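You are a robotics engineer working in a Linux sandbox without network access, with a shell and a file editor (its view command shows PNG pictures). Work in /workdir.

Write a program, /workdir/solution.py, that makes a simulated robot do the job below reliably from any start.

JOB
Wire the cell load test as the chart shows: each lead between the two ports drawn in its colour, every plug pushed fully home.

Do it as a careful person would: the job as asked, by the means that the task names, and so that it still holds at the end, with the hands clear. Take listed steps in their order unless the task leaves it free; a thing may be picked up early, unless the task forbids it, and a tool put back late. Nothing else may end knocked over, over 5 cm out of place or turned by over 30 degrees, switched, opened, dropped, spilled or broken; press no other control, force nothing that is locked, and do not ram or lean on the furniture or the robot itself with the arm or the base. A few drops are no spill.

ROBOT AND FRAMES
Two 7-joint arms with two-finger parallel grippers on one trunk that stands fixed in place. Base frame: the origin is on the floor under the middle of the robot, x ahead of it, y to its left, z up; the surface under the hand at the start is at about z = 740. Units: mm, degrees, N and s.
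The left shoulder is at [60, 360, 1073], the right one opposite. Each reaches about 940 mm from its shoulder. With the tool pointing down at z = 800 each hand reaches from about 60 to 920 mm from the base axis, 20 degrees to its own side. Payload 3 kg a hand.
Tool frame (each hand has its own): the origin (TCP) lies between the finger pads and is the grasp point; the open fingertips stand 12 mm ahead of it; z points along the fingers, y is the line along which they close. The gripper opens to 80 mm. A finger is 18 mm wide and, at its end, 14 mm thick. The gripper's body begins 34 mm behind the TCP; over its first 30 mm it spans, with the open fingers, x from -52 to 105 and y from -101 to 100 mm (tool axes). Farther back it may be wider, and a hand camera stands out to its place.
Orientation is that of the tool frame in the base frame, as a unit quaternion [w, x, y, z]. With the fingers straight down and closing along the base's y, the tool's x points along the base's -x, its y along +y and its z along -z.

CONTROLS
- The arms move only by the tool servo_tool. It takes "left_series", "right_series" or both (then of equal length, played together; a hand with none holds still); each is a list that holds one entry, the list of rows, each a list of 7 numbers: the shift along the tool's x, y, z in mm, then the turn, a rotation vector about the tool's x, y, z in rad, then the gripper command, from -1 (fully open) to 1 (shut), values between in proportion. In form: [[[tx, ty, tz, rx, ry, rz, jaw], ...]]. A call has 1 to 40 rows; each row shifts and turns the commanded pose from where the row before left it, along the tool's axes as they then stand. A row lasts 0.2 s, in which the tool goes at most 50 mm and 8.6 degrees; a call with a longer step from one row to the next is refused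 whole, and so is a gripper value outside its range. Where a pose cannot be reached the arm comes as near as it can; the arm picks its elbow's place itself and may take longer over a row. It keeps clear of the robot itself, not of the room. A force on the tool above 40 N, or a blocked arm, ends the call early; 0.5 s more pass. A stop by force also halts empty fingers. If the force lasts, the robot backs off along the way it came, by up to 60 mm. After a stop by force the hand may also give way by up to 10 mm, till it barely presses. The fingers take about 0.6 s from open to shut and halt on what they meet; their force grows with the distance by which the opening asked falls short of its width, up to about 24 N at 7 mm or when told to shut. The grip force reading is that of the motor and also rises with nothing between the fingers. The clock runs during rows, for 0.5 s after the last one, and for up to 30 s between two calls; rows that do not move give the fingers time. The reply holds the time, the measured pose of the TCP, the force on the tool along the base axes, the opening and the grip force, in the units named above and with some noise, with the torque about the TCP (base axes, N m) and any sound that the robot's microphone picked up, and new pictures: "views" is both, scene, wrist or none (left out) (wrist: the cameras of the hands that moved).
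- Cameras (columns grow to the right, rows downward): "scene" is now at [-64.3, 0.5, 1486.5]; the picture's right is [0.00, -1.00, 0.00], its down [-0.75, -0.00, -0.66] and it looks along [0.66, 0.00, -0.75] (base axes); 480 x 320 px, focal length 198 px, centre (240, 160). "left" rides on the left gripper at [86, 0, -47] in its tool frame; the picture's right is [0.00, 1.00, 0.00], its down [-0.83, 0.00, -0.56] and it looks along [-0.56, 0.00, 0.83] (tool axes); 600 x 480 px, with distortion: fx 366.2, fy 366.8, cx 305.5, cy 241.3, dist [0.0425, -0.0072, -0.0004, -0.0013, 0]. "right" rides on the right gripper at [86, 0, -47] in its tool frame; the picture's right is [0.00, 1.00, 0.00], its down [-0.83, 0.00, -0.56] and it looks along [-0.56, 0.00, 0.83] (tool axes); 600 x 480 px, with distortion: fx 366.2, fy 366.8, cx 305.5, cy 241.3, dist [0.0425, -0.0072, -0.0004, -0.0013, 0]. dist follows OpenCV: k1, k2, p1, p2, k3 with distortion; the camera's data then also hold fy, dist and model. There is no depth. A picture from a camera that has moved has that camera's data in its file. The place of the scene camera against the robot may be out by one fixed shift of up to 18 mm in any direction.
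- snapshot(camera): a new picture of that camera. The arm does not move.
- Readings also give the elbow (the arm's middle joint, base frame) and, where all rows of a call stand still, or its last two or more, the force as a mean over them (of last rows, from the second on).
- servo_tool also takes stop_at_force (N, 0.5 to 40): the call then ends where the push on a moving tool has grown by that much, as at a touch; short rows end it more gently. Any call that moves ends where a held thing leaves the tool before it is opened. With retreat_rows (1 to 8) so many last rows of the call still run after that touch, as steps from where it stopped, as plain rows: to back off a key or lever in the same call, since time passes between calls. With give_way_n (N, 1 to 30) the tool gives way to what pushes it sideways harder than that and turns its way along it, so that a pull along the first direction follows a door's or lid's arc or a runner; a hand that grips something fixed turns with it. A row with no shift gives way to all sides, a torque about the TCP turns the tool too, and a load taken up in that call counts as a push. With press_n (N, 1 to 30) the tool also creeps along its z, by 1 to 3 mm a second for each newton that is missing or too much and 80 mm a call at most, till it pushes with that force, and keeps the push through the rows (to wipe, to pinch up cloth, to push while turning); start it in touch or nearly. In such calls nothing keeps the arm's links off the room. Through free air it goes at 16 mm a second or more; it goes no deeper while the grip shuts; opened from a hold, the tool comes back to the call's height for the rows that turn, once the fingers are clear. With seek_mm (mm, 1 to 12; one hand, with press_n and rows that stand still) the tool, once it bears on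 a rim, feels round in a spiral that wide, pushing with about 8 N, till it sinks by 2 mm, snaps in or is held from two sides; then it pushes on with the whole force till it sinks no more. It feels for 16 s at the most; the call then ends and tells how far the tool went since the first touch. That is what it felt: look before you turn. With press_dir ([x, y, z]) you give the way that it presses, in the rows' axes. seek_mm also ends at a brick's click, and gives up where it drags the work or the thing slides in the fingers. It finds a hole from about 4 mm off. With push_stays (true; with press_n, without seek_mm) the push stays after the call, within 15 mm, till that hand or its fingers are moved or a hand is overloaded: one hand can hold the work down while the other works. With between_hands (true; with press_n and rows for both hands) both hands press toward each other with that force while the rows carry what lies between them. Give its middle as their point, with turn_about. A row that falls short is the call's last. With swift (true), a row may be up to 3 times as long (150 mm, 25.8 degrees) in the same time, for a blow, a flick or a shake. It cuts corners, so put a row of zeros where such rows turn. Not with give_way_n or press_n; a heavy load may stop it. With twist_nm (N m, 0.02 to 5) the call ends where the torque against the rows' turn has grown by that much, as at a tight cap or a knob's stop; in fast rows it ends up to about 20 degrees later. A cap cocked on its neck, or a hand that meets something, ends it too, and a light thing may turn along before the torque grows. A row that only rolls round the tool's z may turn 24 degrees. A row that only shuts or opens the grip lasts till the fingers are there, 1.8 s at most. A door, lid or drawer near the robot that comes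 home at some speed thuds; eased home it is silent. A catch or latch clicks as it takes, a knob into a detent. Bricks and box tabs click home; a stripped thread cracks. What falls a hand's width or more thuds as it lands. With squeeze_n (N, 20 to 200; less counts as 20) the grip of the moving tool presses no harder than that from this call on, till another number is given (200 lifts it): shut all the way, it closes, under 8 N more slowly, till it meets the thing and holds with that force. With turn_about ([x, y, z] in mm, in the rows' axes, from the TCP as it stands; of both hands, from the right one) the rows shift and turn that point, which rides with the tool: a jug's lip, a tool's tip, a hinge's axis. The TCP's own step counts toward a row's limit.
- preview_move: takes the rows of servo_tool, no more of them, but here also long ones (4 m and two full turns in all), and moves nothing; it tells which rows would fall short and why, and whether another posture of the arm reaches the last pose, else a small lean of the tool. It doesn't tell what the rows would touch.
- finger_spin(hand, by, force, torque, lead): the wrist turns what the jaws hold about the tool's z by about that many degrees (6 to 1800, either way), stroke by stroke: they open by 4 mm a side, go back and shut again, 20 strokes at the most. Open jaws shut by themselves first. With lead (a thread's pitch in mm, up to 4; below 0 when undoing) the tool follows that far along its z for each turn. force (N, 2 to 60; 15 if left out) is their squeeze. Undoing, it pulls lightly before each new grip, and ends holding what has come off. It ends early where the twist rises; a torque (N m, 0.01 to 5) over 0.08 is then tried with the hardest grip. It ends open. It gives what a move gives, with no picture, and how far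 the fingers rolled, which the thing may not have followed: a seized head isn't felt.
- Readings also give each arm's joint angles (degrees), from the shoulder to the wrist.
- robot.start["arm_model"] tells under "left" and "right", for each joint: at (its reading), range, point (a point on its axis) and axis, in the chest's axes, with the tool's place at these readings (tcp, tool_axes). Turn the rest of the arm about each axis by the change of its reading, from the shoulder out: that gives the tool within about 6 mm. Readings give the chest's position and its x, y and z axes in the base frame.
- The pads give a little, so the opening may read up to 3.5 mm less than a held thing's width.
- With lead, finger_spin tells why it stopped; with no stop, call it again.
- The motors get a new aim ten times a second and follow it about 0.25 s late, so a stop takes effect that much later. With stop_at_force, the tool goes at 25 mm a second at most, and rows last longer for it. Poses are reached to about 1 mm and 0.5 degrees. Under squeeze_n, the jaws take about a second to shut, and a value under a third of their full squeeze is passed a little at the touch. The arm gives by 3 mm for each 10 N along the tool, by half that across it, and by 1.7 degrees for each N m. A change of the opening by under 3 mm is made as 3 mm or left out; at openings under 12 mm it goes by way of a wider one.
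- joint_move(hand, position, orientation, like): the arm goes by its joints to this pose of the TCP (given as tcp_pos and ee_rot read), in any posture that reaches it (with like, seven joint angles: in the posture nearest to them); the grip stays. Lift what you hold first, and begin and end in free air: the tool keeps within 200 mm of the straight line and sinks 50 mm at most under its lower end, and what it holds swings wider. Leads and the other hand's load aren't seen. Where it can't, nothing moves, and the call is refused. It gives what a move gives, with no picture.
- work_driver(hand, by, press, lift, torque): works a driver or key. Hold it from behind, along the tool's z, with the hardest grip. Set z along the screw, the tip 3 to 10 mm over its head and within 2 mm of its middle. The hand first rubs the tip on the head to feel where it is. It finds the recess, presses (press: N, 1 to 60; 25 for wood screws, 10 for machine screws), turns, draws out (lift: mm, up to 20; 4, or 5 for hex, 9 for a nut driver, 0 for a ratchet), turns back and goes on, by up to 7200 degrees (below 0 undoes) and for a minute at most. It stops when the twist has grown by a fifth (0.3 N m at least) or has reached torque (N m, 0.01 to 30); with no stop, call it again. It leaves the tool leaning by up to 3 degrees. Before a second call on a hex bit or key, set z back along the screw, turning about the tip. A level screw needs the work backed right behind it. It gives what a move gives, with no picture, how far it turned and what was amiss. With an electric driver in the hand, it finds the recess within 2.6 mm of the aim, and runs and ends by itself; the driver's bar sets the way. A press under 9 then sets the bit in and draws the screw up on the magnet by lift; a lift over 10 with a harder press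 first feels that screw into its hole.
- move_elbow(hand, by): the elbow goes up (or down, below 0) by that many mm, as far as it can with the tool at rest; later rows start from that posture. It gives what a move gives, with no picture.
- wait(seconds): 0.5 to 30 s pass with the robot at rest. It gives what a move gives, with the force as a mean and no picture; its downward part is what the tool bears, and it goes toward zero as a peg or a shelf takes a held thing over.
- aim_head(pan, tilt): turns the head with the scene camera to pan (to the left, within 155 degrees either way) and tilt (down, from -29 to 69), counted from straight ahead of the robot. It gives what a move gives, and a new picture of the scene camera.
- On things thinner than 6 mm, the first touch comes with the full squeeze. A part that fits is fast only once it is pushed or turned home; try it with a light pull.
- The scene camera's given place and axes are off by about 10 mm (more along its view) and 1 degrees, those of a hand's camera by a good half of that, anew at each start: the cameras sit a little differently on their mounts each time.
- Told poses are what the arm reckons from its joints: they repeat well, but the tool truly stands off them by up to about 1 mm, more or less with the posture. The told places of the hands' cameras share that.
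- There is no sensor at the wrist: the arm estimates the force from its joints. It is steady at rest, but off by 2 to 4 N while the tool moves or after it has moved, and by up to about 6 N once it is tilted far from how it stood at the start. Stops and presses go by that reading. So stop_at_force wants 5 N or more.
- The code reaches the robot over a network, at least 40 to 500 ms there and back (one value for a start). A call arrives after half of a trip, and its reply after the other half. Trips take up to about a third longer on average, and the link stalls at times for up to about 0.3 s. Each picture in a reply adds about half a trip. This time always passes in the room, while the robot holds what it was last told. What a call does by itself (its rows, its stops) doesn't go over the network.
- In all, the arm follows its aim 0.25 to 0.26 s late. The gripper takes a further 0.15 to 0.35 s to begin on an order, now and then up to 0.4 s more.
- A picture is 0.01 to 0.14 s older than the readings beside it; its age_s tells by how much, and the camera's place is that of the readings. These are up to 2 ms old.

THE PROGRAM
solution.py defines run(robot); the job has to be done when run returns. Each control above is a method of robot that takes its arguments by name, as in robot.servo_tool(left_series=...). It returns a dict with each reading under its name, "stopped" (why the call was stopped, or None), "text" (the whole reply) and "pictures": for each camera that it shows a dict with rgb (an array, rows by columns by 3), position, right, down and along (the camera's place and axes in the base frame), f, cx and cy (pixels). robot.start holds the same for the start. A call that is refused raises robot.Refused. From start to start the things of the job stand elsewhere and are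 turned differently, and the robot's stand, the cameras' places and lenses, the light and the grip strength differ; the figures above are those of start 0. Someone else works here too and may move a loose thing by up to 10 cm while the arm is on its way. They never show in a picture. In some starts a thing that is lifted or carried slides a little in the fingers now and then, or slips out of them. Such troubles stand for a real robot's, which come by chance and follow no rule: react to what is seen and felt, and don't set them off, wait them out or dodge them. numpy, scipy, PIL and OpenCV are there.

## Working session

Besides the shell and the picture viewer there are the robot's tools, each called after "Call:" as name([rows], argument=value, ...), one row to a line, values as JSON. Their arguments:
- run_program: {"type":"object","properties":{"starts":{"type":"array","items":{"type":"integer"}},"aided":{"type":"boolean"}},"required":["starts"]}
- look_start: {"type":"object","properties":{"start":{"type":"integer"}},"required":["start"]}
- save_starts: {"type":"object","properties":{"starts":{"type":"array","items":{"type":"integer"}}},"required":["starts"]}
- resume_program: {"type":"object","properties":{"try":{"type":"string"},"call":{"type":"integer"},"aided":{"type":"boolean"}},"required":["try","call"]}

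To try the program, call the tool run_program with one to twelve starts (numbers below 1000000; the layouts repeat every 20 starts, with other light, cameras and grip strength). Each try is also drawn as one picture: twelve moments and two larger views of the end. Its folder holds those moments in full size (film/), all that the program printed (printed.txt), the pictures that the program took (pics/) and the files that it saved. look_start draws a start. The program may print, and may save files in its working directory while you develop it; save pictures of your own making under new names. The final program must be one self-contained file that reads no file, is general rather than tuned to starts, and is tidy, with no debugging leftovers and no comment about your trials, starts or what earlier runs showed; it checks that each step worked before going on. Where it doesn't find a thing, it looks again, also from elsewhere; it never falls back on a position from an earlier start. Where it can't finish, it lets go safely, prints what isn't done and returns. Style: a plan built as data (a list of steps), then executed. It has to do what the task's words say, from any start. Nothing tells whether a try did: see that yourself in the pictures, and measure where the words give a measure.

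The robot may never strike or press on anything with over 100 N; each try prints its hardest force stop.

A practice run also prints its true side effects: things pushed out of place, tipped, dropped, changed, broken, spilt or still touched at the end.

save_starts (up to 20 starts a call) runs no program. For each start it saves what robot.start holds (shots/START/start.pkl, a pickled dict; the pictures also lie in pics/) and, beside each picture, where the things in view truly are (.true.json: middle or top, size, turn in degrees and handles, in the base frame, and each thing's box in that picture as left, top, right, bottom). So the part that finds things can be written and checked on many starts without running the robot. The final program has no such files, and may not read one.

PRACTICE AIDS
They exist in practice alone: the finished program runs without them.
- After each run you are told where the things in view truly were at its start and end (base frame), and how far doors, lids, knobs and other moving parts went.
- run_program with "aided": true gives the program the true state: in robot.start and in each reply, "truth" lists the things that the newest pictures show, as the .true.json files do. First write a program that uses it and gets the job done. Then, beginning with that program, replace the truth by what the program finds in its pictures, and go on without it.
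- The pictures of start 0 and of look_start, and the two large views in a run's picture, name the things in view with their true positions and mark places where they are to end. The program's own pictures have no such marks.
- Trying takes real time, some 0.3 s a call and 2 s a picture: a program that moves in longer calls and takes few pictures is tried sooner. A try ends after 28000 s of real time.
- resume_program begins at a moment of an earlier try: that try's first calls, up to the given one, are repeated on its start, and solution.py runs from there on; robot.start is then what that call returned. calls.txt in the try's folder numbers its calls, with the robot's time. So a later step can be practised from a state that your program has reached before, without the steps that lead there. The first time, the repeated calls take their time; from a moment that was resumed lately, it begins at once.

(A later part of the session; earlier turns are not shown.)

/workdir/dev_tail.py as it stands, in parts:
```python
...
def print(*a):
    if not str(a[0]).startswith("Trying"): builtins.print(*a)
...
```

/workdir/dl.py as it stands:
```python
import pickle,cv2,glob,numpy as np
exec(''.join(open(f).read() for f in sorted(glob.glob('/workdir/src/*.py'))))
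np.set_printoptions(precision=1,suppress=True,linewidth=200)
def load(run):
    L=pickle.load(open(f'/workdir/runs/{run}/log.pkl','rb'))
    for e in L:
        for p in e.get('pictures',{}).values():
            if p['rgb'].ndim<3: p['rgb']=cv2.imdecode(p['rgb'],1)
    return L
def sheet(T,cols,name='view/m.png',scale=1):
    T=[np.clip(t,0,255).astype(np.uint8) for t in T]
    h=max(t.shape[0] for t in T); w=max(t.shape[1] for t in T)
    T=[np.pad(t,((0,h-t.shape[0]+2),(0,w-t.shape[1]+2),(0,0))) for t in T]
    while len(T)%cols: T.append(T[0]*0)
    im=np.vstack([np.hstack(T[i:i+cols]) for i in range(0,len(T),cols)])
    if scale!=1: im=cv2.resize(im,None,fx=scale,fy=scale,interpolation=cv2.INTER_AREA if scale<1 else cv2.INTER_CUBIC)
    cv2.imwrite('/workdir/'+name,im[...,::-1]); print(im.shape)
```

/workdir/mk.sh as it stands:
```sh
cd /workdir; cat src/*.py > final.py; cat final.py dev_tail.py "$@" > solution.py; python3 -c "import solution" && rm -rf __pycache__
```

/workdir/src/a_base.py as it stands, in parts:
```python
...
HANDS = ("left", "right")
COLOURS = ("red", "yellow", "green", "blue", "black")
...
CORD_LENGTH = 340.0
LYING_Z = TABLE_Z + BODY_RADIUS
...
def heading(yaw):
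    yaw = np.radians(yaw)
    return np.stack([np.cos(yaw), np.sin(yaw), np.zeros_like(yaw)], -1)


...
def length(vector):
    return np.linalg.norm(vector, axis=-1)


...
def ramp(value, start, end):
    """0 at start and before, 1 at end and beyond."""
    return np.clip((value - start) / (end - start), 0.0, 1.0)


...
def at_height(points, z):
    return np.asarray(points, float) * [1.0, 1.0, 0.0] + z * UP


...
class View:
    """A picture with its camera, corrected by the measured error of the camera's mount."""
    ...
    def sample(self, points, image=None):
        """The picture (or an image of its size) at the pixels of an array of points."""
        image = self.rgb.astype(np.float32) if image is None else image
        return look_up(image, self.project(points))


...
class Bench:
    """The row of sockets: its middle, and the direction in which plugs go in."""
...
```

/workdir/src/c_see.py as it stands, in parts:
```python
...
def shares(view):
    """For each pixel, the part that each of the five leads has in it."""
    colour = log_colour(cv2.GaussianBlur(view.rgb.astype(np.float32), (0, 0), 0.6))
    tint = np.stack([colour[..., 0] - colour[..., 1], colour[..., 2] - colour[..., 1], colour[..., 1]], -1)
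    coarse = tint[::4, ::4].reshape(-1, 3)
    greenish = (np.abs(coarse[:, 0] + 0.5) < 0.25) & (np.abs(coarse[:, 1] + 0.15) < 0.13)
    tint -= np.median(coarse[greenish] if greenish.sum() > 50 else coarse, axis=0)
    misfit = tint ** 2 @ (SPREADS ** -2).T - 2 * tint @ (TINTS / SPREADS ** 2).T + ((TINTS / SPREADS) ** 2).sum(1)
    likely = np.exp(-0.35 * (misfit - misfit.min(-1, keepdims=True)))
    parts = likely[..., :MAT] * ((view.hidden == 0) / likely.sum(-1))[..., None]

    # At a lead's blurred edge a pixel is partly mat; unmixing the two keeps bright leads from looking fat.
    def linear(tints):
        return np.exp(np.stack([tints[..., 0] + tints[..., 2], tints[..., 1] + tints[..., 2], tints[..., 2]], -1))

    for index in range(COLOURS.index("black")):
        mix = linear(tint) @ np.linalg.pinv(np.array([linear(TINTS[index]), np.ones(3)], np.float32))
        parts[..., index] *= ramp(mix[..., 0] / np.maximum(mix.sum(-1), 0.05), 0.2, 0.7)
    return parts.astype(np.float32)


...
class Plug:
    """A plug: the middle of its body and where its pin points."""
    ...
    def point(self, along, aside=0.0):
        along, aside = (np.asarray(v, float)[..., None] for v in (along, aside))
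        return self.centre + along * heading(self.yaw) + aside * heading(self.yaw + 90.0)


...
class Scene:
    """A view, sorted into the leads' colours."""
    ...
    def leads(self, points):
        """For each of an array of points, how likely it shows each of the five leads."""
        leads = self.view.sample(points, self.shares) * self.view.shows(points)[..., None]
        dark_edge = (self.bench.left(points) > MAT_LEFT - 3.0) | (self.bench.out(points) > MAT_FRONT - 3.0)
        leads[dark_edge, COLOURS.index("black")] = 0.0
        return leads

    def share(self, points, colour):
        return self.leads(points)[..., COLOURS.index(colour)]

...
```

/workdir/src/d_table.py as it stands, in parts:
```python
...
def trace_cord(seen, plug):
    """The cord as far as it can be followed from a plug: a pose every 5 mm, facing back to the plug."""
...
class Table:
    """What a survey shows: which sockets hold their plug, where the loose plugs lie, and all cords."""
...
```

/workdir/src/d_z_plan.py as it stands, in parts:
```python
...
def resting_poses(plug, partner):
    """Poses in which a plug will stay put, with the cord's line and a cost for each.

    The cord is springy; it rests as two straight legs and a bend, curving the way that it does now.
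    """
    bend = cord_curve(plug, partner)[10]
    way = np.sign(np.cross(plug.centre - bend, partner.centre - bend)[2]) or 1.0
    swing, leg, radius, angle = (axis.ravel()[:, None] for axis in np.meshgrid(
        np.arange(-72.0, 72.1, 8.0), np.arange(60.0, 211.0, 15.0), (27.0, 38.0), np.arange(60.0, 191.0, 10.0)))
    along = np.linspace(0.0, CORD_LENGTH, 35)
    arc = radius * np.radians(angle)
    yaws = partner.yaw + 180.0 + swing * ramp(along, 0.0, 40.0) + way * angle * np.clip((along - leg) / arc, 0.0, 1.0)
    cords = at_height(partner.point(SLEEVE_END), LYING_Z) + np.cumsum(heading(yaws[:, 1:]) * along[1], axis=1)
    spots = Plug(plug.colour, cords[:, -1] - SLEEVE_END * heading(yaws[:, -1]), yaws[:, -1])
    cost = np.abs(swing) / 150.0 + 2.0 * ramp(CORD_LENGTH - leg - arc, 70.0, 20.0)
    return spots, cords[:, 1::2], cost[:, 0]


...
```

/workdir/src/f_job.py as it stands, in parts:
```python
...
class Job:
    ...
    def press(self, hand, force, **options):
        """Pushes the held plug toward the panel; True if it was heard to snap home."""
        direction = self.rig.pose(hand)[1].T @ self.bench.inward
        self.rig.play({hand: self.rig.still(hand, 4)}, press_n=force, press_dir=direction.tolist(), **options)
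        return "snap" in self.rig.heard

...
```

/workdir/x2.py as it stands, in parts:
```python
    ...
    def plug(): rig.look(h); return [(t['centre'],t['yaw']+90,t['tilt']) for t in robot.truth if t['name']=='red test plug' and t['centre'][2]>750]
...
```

View /workdir/view/m.png

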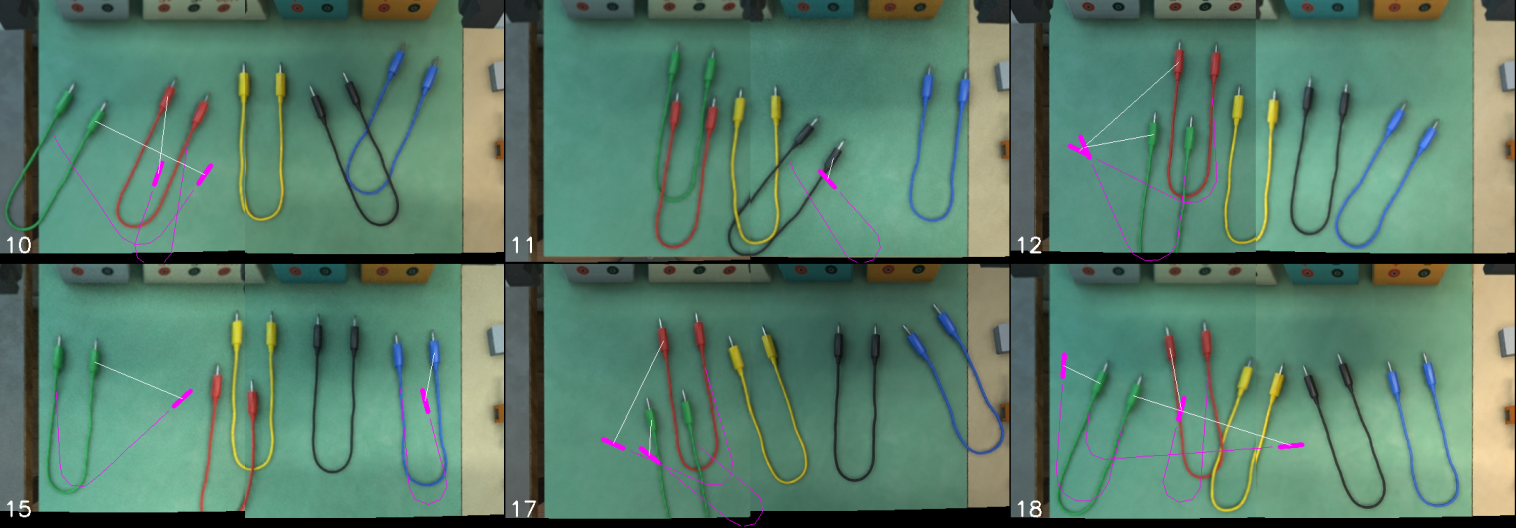

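```bash
cd /workdir && cat > t10.py <<'E'
from dl import *
T=[];U=[]
for s in [10,11,12,15,17,18]:
    L=load(f'007_start{s}'); M=L[-1]['mount']; bench=Bench(*L[-1]['bench']['left'])
    k=0
    for e in L:
        if not e.get('pictures'): continue
        h=list(e['pictures'])[0]; v=View(e['pictures'][h],M[h])
        if (e['tag']=='survey' and h=='right') or (isinstance(e['tag'],tuple) and 'black' in e['tag'][1]['name'] and k<2):
            k+=1
            x=e['tag'][1] if isinstance(e['tag'],tuple) else [x for x in e['truth'] if x['name']=='black test plug'][0]
            p=Plug('black',np.array(x['centre'])-8.5*heading(x['yaw']+90),x['yaw']+90); sc=Scene(v,bench)
            g=p.point(*np.meshgrid(np.arange(45,-55,-.33),np.arange(20,-20,-.33),indexing='ij'))
            T.append(v.sample(g)*1.3); U.append(np.dstack([255-255*sc.share(g,'black')]*3))
sheet(T+U,12)
E
python3 t10.py
```

```text
(612, 1488, 3)
```

View /workdir/view/m.png

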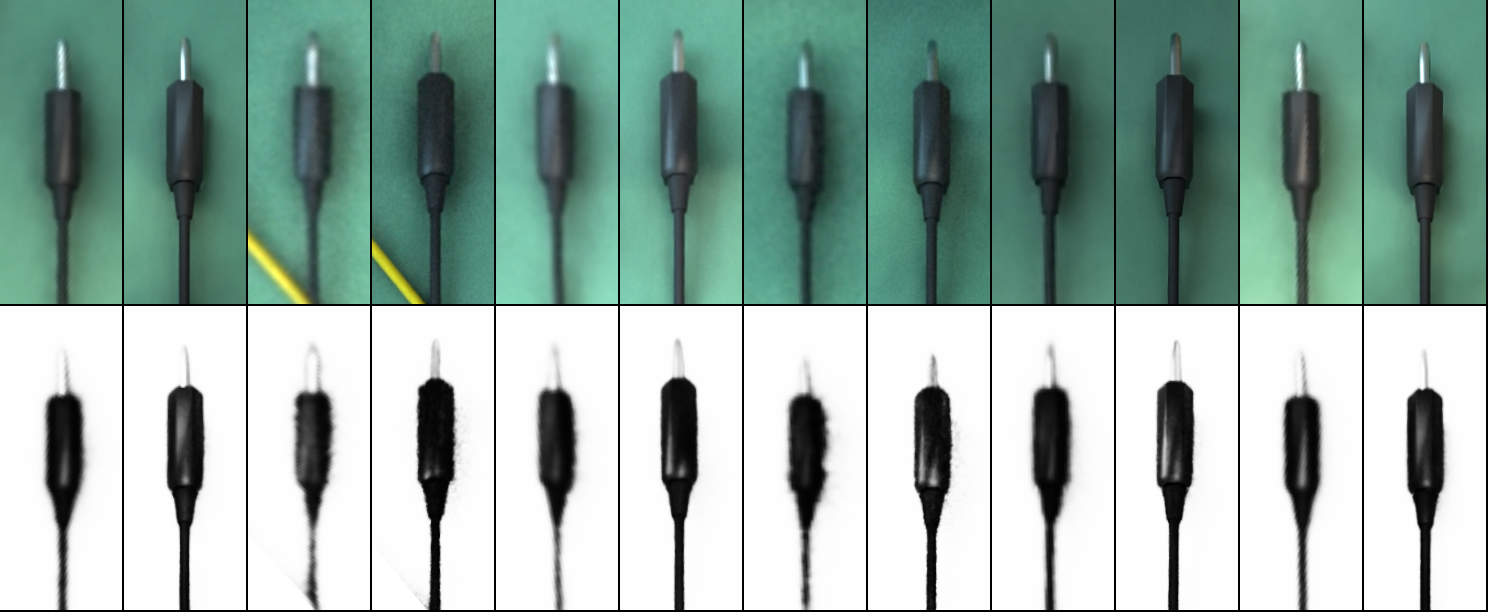

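```bash
cd /workdir && python3 - <<'E'
c=open('src/c_see.py').read()
c=c.replace('''    return parts.astype(np.float32)''','''    parts[..., -1] = ramp(parts[..., -1], 0.12, 0.6)
    return parts.astype(np.float32)''')
open('src/c_see.py','w').write(c)
p=open('src/d_z_plan.py').read()
p=p.replace('''    cost = np.abs(swing) / 150.0 + 2.0 * ramp(CORD_LENGTH - leg - arc, 70.0, 20.0)
    return spots, cords[:, 1::2], cost[:, 0]
''','''    cost = (np.abs(swing) / 150.0 + 2.0 * ramp(CORD_LENGTH - leg - arc, 70.0, 20.0))[:, 0]
    unforced = length(cords[:, len(along) // 2] - at_height(bend, LYING_Z)) - 0.55 * length(spots.centre - plug.centre)
    return spots, cords[:, 1::2], cost + np.maximum(unforced, 0.0) / 40.0
''')
open('src/d_z_plan.py','w').write(p)
E
python3 t7.py | tail -12 | cut -c1-600 | grep -v "^[01] [rygb][eelr][dleu]" ; sh mk.sh
```

```text
0 black 20 [0.1, 0.01, -0.25, 0.95, 13.14] [1.53, 0.98, 0.79, 0.06, 1.46] 0.72
1 black 12 [0.79, -0.34, 0.31, 0.98, 12.23] [1.32, 0.72, 0.39, 0.02, 0.25] 0.93
['yellow(258, -46) 0.51', 'green(293, 297) 0.51', 'red(291, -384) 0.49', 'yellow(298, -32) 0.54', 'yellow(304, 13) 0.50', 'green(241, 80) 0.47', 'yellow(303, -5) 0.48', 'yellow(235, -34) 0.48', 'yellow(255, -75) 0.50', 'black(88, -351) 0.46', 'yellow(314, 20) 0.47', 'green(302, 281) 0.47', 'black(120, -123) 0.62', 'red(290, -379) 0.47', 'yellow(308, 61) 0.46']
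(675, 1264, 3)
```

Call:
run_program(starts=[10,12,11], aided=true)

```text
start 10: the program ran to its end; ended at 673 s after 325 calls; force stops 0; side effects: none; picture: runs/010_start10/film.png
truly, at the start (base frame, mm): yellow test lead middle [468.0, -61.0, 743.0]; yellow test plug middle [588.0, -36.0, 746.0], turned -91.0 degrees; yellow test plug middle [588.0, -88.0, 746.0], turned -91.0 degrees; blue test lead middle [497.0, -232.0, 743.0]; blue test plug middle [618.0, -255.0, 746.0], turned -114.0 degrees; blue test plug middle [597.0, -303.0, 746.0], turned -110.0 degrees; red test lead middle [448.0, 96.0, 743.0]; red test plug middle [569.0, 70.0, 746.0], turned -114.0 degrees; green test lead middle [444.0, 253.0, 743.0]; green test plug middle [562.0, 216.0, 746.0], turned -120.0 degrees; black test lead middle [454.0, -208.0, 744.0]; black test plug middle [556.0, -139.0, 746.0], turned -69.0 degrees; black test plug middle [576.0, -187.0, 746.0], turned -67.0 degrees; dipole lid middle [592.0, -405.0, 746.0], turned -82.0 degrees; orange director element middle [487.0, -406.0, 753.0], turned -87.0 degrees; green director element middle [487.0, -467.0, 753.0], turned -94.0 degrees
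truly, at the end (base frame, mm): yellow test lead middle [551.0, 141.0, 752.0]; yellow test plug middle [668.0, 196.0, 766.0], turned -90.0 degrees; yellow test plug middle [668.0, 80.0, 766.0], turned -90.0 degrees; blue test lead middle [562.0, 93.0, 754.0]; blue test plug middle [668.0, 40.0, 766.0], turned -90.0 degrees; blue test plug middle [668.0, 156.0, 766.0], turned -90.0 degrees; red test lead middle [604.0, -44.0, 797.0]; red test plug middle [668.0, 0.0, 766.0], turned -90.0 degrees; red test plug middle [669.0, -116.0, 766.0], turned -90.0 degrees; green test lead middle [584.0, -161.0, 760.0]; green test plug middle [669.0, -232.0, 766.0], turned -90.0 degrees; green test plug middle [669.0, -156.0, 766.0], turned -90.0 degrees; black test lead middle [588.0, -156.0, 754.0]; black test plug middle [668.0, -40.0, 766.0], turned 90.0 degrees; black test plug middle [669.0, -272.0, 766.0], turned 90.0 degrees; orange director element middle [487.0, -406.0, 753.0], turned -87.0 degrees
CRASH untimeError('too many troubles')
                                             ^^^^^^^^^^^^^^^^^^^^^^^^^^^^^^^^^^^^^^^
RuntimeError: too many troubles

start 12: the program ran to its end; ended at 808 s after 303 calls; force stops 0; side effects: none; picture: runs/010_start12/film.png
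truly, at the start (base frame, mm): yellow test lead middle [482.0, -126.0, 743.0]; yellow test plug middle [605.0, -112.0, 746.0], turned -96.0 degrees; yellow test plug middle [600.0, -164.0, 746.0], turned -96.0 degrees; blue test lead middle [469.0, -304.0, 743.0]; blue test plug middle [586.0, -341.0, 746.0], turned -120.0 degrees; blue test plug middle [560.0, -386.0, 746.0], turned -120.0 degrees; red test lead middle [547.0, -45.0, 743.0]; red test plug middle [669.0, -28.0, 746.0], turned -94.0 degrees; red test plug middle [665.0, -80.0, 746.0], turned -94.0 degrees; green test lead middle [444.0, -4.0, 743.0]; green test plug middle [567.0, 8.0, 746.0], turned -97.0 degrees; green test plug middle [561.0, -44.0, 746.0], turned -97.0 degrees; black test lead middle [495.0, -221.0, 743.0]; black test plug middle [618.0, -213.0, 746.0], turned -99.0 degrees; black test plug middle [611.0, -265.0, 746.0], turned -99.0 degrees; orange director element middle [537.0, -506.0, 753.0], turned -87.0 degrees
truly, at the end (base frame, mm): yellow test lead middle [601.0, 37.0, 752.0]; yellow test plug middle [718.0, 96.0, 766.0], turned -90.0 degrees; yellow test plug middle [718.0, -20.0, 766.0], turned -90.0 degrees; blue test lead middle [602.0, -9.0, 753.0]; blue test plug middle [718.0, 56.0, 766.0], turned -90.0 degrees; blue test plug middle [719.0, -60.0, 766.0], turned -90.0 degrees; red test lead middle [601.0, -158.0, 753.0]; red test plug middle [719.0, -100.0, 766.0], turned -90.0 degrees; red test plug middle [719.0, -216.0, 766.0], turned -90.0 degrees; green test lead middle [600.0, -287.0, 752.0]; green test plug middle [719.0, -256.0, 766.0], turned -90.0 degrees; green test plug middle [719.0, -332.0, 766.0], turned -91.0 degrees; black test lead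 middle [616.0, -255.0, 752.0]; black test plug middle [719.0, -140.0, 766.0], turned -90.0 degrees; black test plug middle [719.0, -372.0, 766.0], turned -90.0 degrees; orange director element middle [537.0, -506.0, 753.0], turned -87.0 degrees
All ten plugs are home as the chart shows.

start 11: the program ran to its end; ended at 825 s after 324 calls; force stops 0; side effects: rig black lead a is still touched; picture: runs/010_start11/film.png
truly, at the start (base frame, mm): yellow test lead middle [532.0, -145.0, 743.0]; yellow test plug middle [651.0, -122.0, 746.0], turned -97.0 degrees; yellow test plug middle [654.0, -173.0, 746.0], turned -89.0 degrees; blue test lead middle [562.0, -401.0, 743.0]; blue test plug middle [684.0, -390.0, 746.0], turned -97.0 degrees; blue test plug middle [678.0, -441.0, 746.0], turned -97.0 degrees; red test lead middle [524.0, -39.0, 744.0]; red test plug middle [646.0, -32.0, 746.0], turned -98.0 degrees; red test plug middle [639.0, -83.0, 746.0], turned -99.0 degrees; green test lead middle [593.0, -37.0, 743.0]; green test plug middle [716.0, -30.0, 746.0], turned -100.0 degrees; green test plug middle [707.0, -82.0, 746.0], turned -100.0 degrees; black test lead middle [502.0, -167.0, 743.0]; black test plug middle [615.0, -219.0, 746.0], turned -130.0 degrees; black test plug middle [581.0, -259.0, 746.0], turned -121.0 degrees; orange director element middle [587.0, -506.0, 753.0], turned -87.0 degrees
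truly, at the end (base frame, mm): yellow test lead middle [625.0, 193.0, 749.0]; yellow test plug middle [768.0, 96.0, 766.0], turned -90.0 degrees; yellow test plug middle [551.0, 154.0, 747.0], turned -151.0 degrees; blue test lead middle [663.0, 1.0, 753.0]; blue test plug middle [768.0, -60.0, 766.0], turned -90.0 degrees; blue test plug middle [768.0, 56.0, 766.0], turned -90.0 degrees; red test lead middle [540.0, 26.0, 743.0]; red test plug middle [639.0, -44.0, 746.0], turned -128.0 degrees; red test plug middle [629.0, -53.0, 746.0], turned -126.0 degrees; green test lead middle [650.0, -291.0, 752.0]; green test plug middle [769.0, -256.0, 766.0], turned -90.0 degrees; green test plug middle [769.0, -332.0, 766.0], turned -90.0 degrees; black test lead middle [471.0, 118.0, 743.0]; black test plug middle [526.0, 157.0, 746.0], turned 177.0 degrees; orange director element middle [587.0, -506.0, 753.0], turned -87.0 degrees; green director element middle [587.0, -567.0, 753.0], turned -94.0 degrees
CRASH untimeError('too many troubles')
                                             ^^^^^^^^^^^^^^^^^^^^^^^^^^^^^^^^^^^^^^^
RuntimeError: too many troubles
```

```bash
cd /workdir && cat > tr.sh <<'E'
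# compact trace
grep -v "plan\|held a\|# \|mount\|locate_b\|calibrate\|study_ch\|carried.*True\|press.*True\|^  File\|^    [a-z^~].*(\|^ *[~^]" runs/$1/trace.txt | tr '\n' ' ' | sed 's/\[/\n[/g; s/  */ /g; s/along //g; s/tilt //g; s/open //g; s/clutter /c/g; s/moved /m/g; s/\.0 / /g;s/grasp //g' | cut -c1-${2:-190}
E
sh tr.sh 010_start10 | tail -n +3; grep stands_out runs/010_start12/trace.txt | tr '\n' ' '; python3 vt.py 010_start10 0 15
```

```text
[50 t=61] shift red(112,111,-24) 4 left -2 0 20 c0.12 m2.4 w 10.7 
[65 t=93] shift green(147,214,-30) 8 left -2 0 20 c0 m1 w 10.7 
[80 t=126] plug_in yellow(96,3,-1) 0 left -2 0 20 c0 m0.6 w 10.7 
[97 t=166] plug_in yellow(90,-39,-67) 2 right -2 12 29.6 c0 m2.8 w 10.9 
[114 t=208] draw_out red(205,114,23) 
[126 t=229] plug_in red(237,99,20) 6 left -6 0 20 c0.15 m1.3 w 10.7 
[143 t=276] plug_in red(204,129,83) 4 left -2 0 20 c0 m0.8 w 10.7 
[160 t=314] plug_in blue(66,-215,-24) 3 right -2 12 20 c0 m0.9 w 10.9 press 24 False out 20.8 
[178 t=372] plug_in blue(89,-228,-67) 1 right -2 12 29.6 c0.01 m0.2 w 10.9 press 24 False out 20.7 
[196 t=429] plug_in black(115,-122,-5) 9 right -2 0 20 c0 m1 w 10.7 
[213 t=466] plug_in black(124,-91,81) 5 right -2 0 20 c0 m2.1 w 10.7 
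[238 t=518] draw_out black(11,-15,-3) TROUBLE no hold on the black cord 
[242 t=524] draw_out black(-3,5,0) TROUBLE no hold on the black cord 
[254 t=536] draw_out black(10,-15,-3) TROUBLE no hold on the black cord 
[258 t=541] draw_out black(-0,4,0) TROUBLE no hold on the black cord MISSING 
['black'] 
[270 t=554] plug_in green(122,259,-27) 8 right -2 0 20 c0 m1.6 w 10.7 
[287 t=605] plug_in green(270,85,123) 7 right -2 0 20 c0 m1.6 w 10.7 press 24 False out 21 
[305 t=652] draw_out black(17,6,-174) TROUBLE no hold on the black cord 
[309 t=656] draw_out black(8,-10,177) TROUBLE no hold on the black cord 
[313 t=660] draw_out black(20,6,-171) TROUBLE no hold on the black cord 
[325 t=673] draw_out black(14,9,3) TROUBLE no hold on the black cord Traceback (most recent call last): <run_path>.Trouble: no hold on the black cord During handling of the above exception, 
    stands_out yellow -1.2 [0.7]     stands_out blue -1.2 [0.8]     stands_out yellow -1.5 [1.0]     stands_out blue -1.5 [0.1]     stands_out red -2.2 [0.1]     stands_out black -3.0 [0.2]     stands_out red -2.8 [0.3]     stands_out green -1.2 [0.4]     stands_out green -1.0 [0.5]     stands_out black -3.5 [0.6] 21
(1320, 1516, 3)
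```

View /workdir/view/m.png

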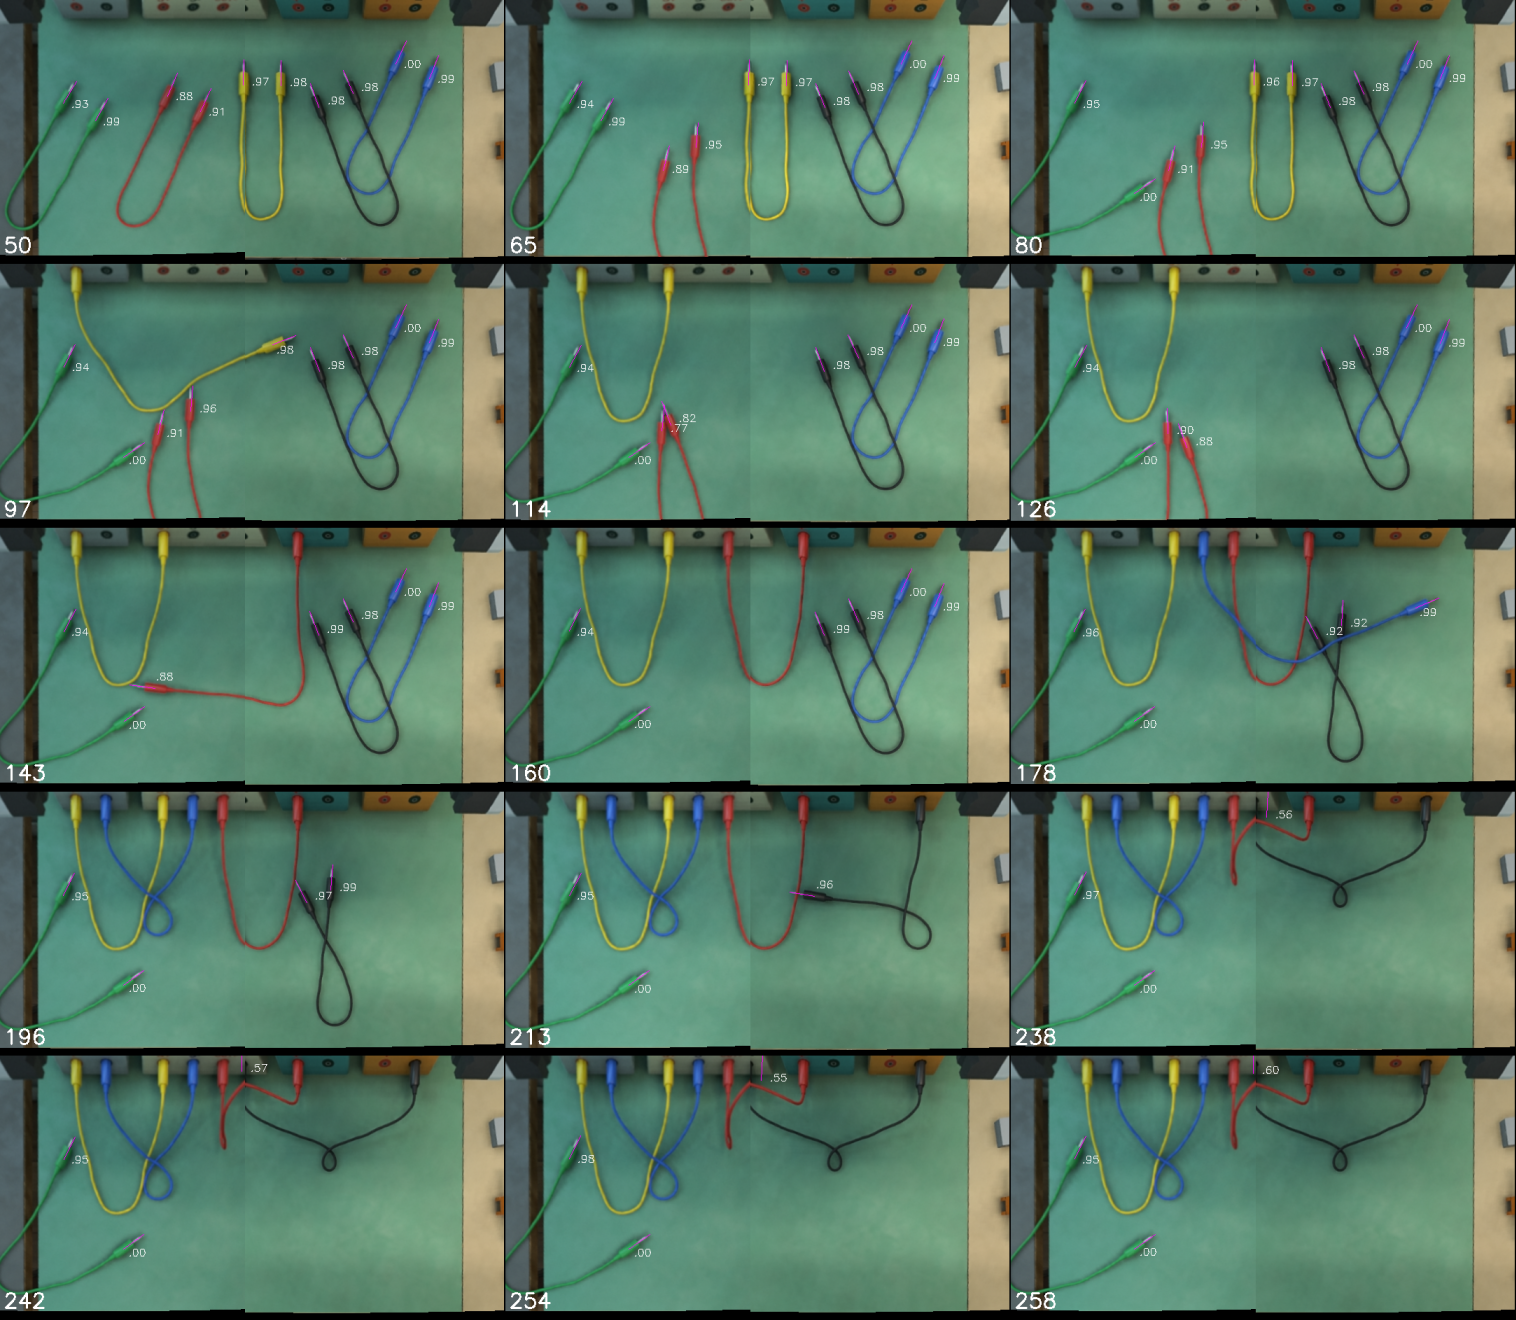

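```bash
cd /workdir && sh tr.sh 010_start11 | tail -n +3;  python3 vt.py 010_start11 0 15
```

```text
[50 t=88] shift black(201,-117,-32) 9 right -2 0 20 c0 m0.3 w 10.8 
[65 t=127] plug_in green(77,58,-10) 8 right -2 0 20 c0 m1.7 w 10.8 press 24 False out 21.1 
[83 t=186] plug_in green(87,113,43) 7 right -6 12 20 c0 m1.6 w 11.1 press 24 False out 24.4 
[101 t=244] plug_in blue(99,-252,-8) 3 right -2 0 20 c0 m1.1 w 10.8 
[118 t=304] plug_in blue(112,-235,-80) 1 right -2 12 20 c0 m1.1 w 11.1 
[135 t=368] draw_out yellow(134,17,-10) TROUBLE something is in the way of the fingers 
[145 t=390] draw_out yellow(134,17,-10) TROUBLE something is in the way of the fingers 
[155 t=413] draw_out yellow(134,17,-10) TROUBLE something is in the way of the fingers 
[165 t=436] draw_out yellow(134,17,-10) 
[177 t=468] plug_in yellow(206,36,-7) 0 left -2 0 20 c0.11 m1.4 w 10.8 
[194 t=522] draw_out yellow(132,-45,-42) 
[206 t=554] draw_out yellow(177,16,-57) 
[218 t=588] draw_out yellow(208,126,-71) TROUBLE something is in the way of the fingers 
[228 t=610] draw_out yellow(208,125,-69) TROUBLE something is in the way of the fingers 
[238 t=633] draw_out yellow(208,125,-68) 
[250 t=665] draw_out yellow(203,220,-62) 
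[262 t=693] draw_out yellow(214,259,-57) MISSING 
['black'] 
[282 t=733] plug_in yellow(229,301,-65) 2 TROUBLE something is in the way of the fingers MISSING 
['black'] 
[301 t=773] plug_in yellow(228,299,-60) 2 TROUBLE something is in the way of the fingers MISSING 
['black'] 
[320 t=812] draw_out yellow(228,299,-60) TROUBLE something is in the way of the fingers Traceback (most recent call last): <run_path>.Trouble: something is in the way of the fingers During h
20
(1320, 1516, 3)
```

View /workdir/view/m.png

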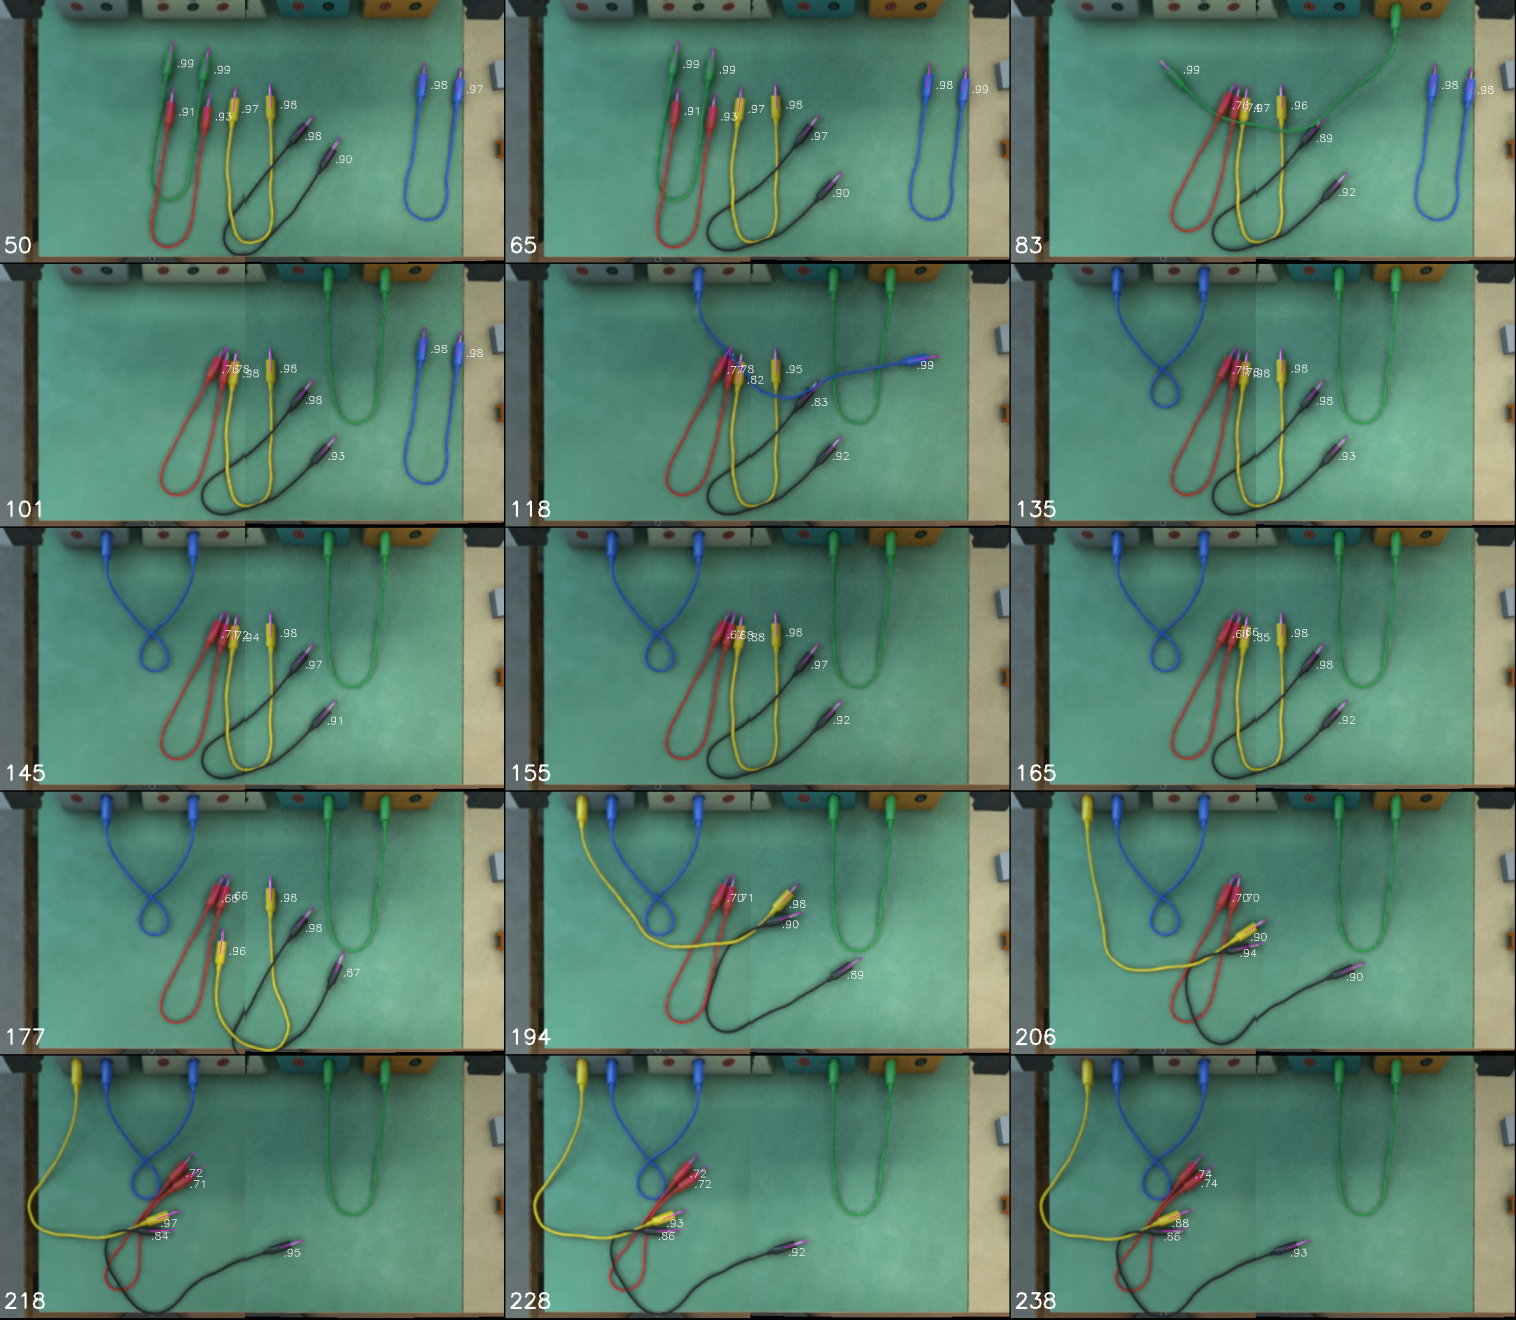

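```bash
cd /workdir && cat > t11.py <<'E'
from vt import *
from itertools import combinations
W=('yellow','blue','yellow','blue','red','black','red','green','green','black')
T=[]
for s in [10,11,12,15,17,18]:
    L=load(f'007_start{s}'); M=L[-1]['mount']; bench=Bench(*L[-1]['bench']['left'])
    pics=[e for e in L if e['tag']=='survey' and e.get('pictures')]
    S=[Scene(View(p,M[h]),bench) for e in pics for h,p in e['pictures'].items()]
    tb=Table(S,bench,W,[],[])
    tr={c:np.array([q.point(a) for p in tb.loose[c] for q in trace_cord(tb,p)[:45] for a in (0,-1,-2,-3,-4)]) for c in COLOURS}
    for a,b in combinations(COLOURS,2):
        D=length(tr[a][:,None]-tr[b]); done=[]
        for i in np.argsort(D.min(1)):
            if D[i].min()>1.5: break
            p=tr[a][i]
            if any(length(p-q)<15 for q in done): continue
            done.append(p); sc=min(S,key=lambda x:length(x.view.position-p))
            near=lambda c:tr[c][length(tr[c]-p)<7]
            own=[np.sort(tb.leads(near(c))[:,COLOURS.index(c)])[:len(near(c))//4].mean() for c in (a,b)]
            im=np.ascontiguousarray(np.clip(sc.view.sample(Plug('',p,0).point(*np.meshgrid(np.arange(20,-20,-.25),np.arange(20,-20,-.25),indexing='ij')))*1.3,0,255).astype(np.uint8))
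            cv2.putText(im,f'{s} {a[:3]}{own[0]:.1f} {b[:3]}{own[1]:.1f}',(2,14),0,.48,(255,255,255),1); T.append(im)
sheet(T,8)
E
python3 t11.py; python3 - <<'E'
from dl import *
L=load('010_start11')
for i,e in enumerate(L):
    if e['tag']=='reach_down' and (e.get('stopped') or L[i-1].get('tag')=='reach_down'):
        h=min(HANDS,key=lambda h:e[h+'_tcp_pos'][2]); print(e['n'],h,e[h+'_tcp_pos'][2],bool(e['stopped']),e[h+'_contact_force'][2],L[i+1].get(h+'_grip_width'),end=' | ')
E
```

```text
(162, 1296, 3)
55 right 755.4 False -0.3 10.8 | 70 right 755.5 False 2.0 10.8 | 88 right 755.5 False 1.3 11.1 | 106 right 755.9 False 1.7 10.8 | 123 right 755.5 False 0.8 11.1 | 139 right 755.8 True 1.3 20.8 | 149 right 755.4 True 3.3 21.1 | 159 right 755.7 True 1.5 21.1 | 169 right 752.9 False 0.8 1.4 | 182 left 755.6 False 3.1 10.8 | 198 right 752.5 False 1.4 3.5 | 210 right 753.2 False 2.4 1.4 | 222 left 755.6 True 2.6 21.3 | 232 left 755.6 True 1.3 21.1 | 242 left 753.1 False 1.2 1.4 | 254 left 753.0 False 0.4 3.2 | 266 left 752.6 False -1.4 3.2 | 287 right 764.1 True 2.6 20.5 | 306 right 764.2 True 1.2 20.5 | Traceback (most recent call last):
  File "<stdin>", line 5, in <module>
IndexError: list index out of range
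```

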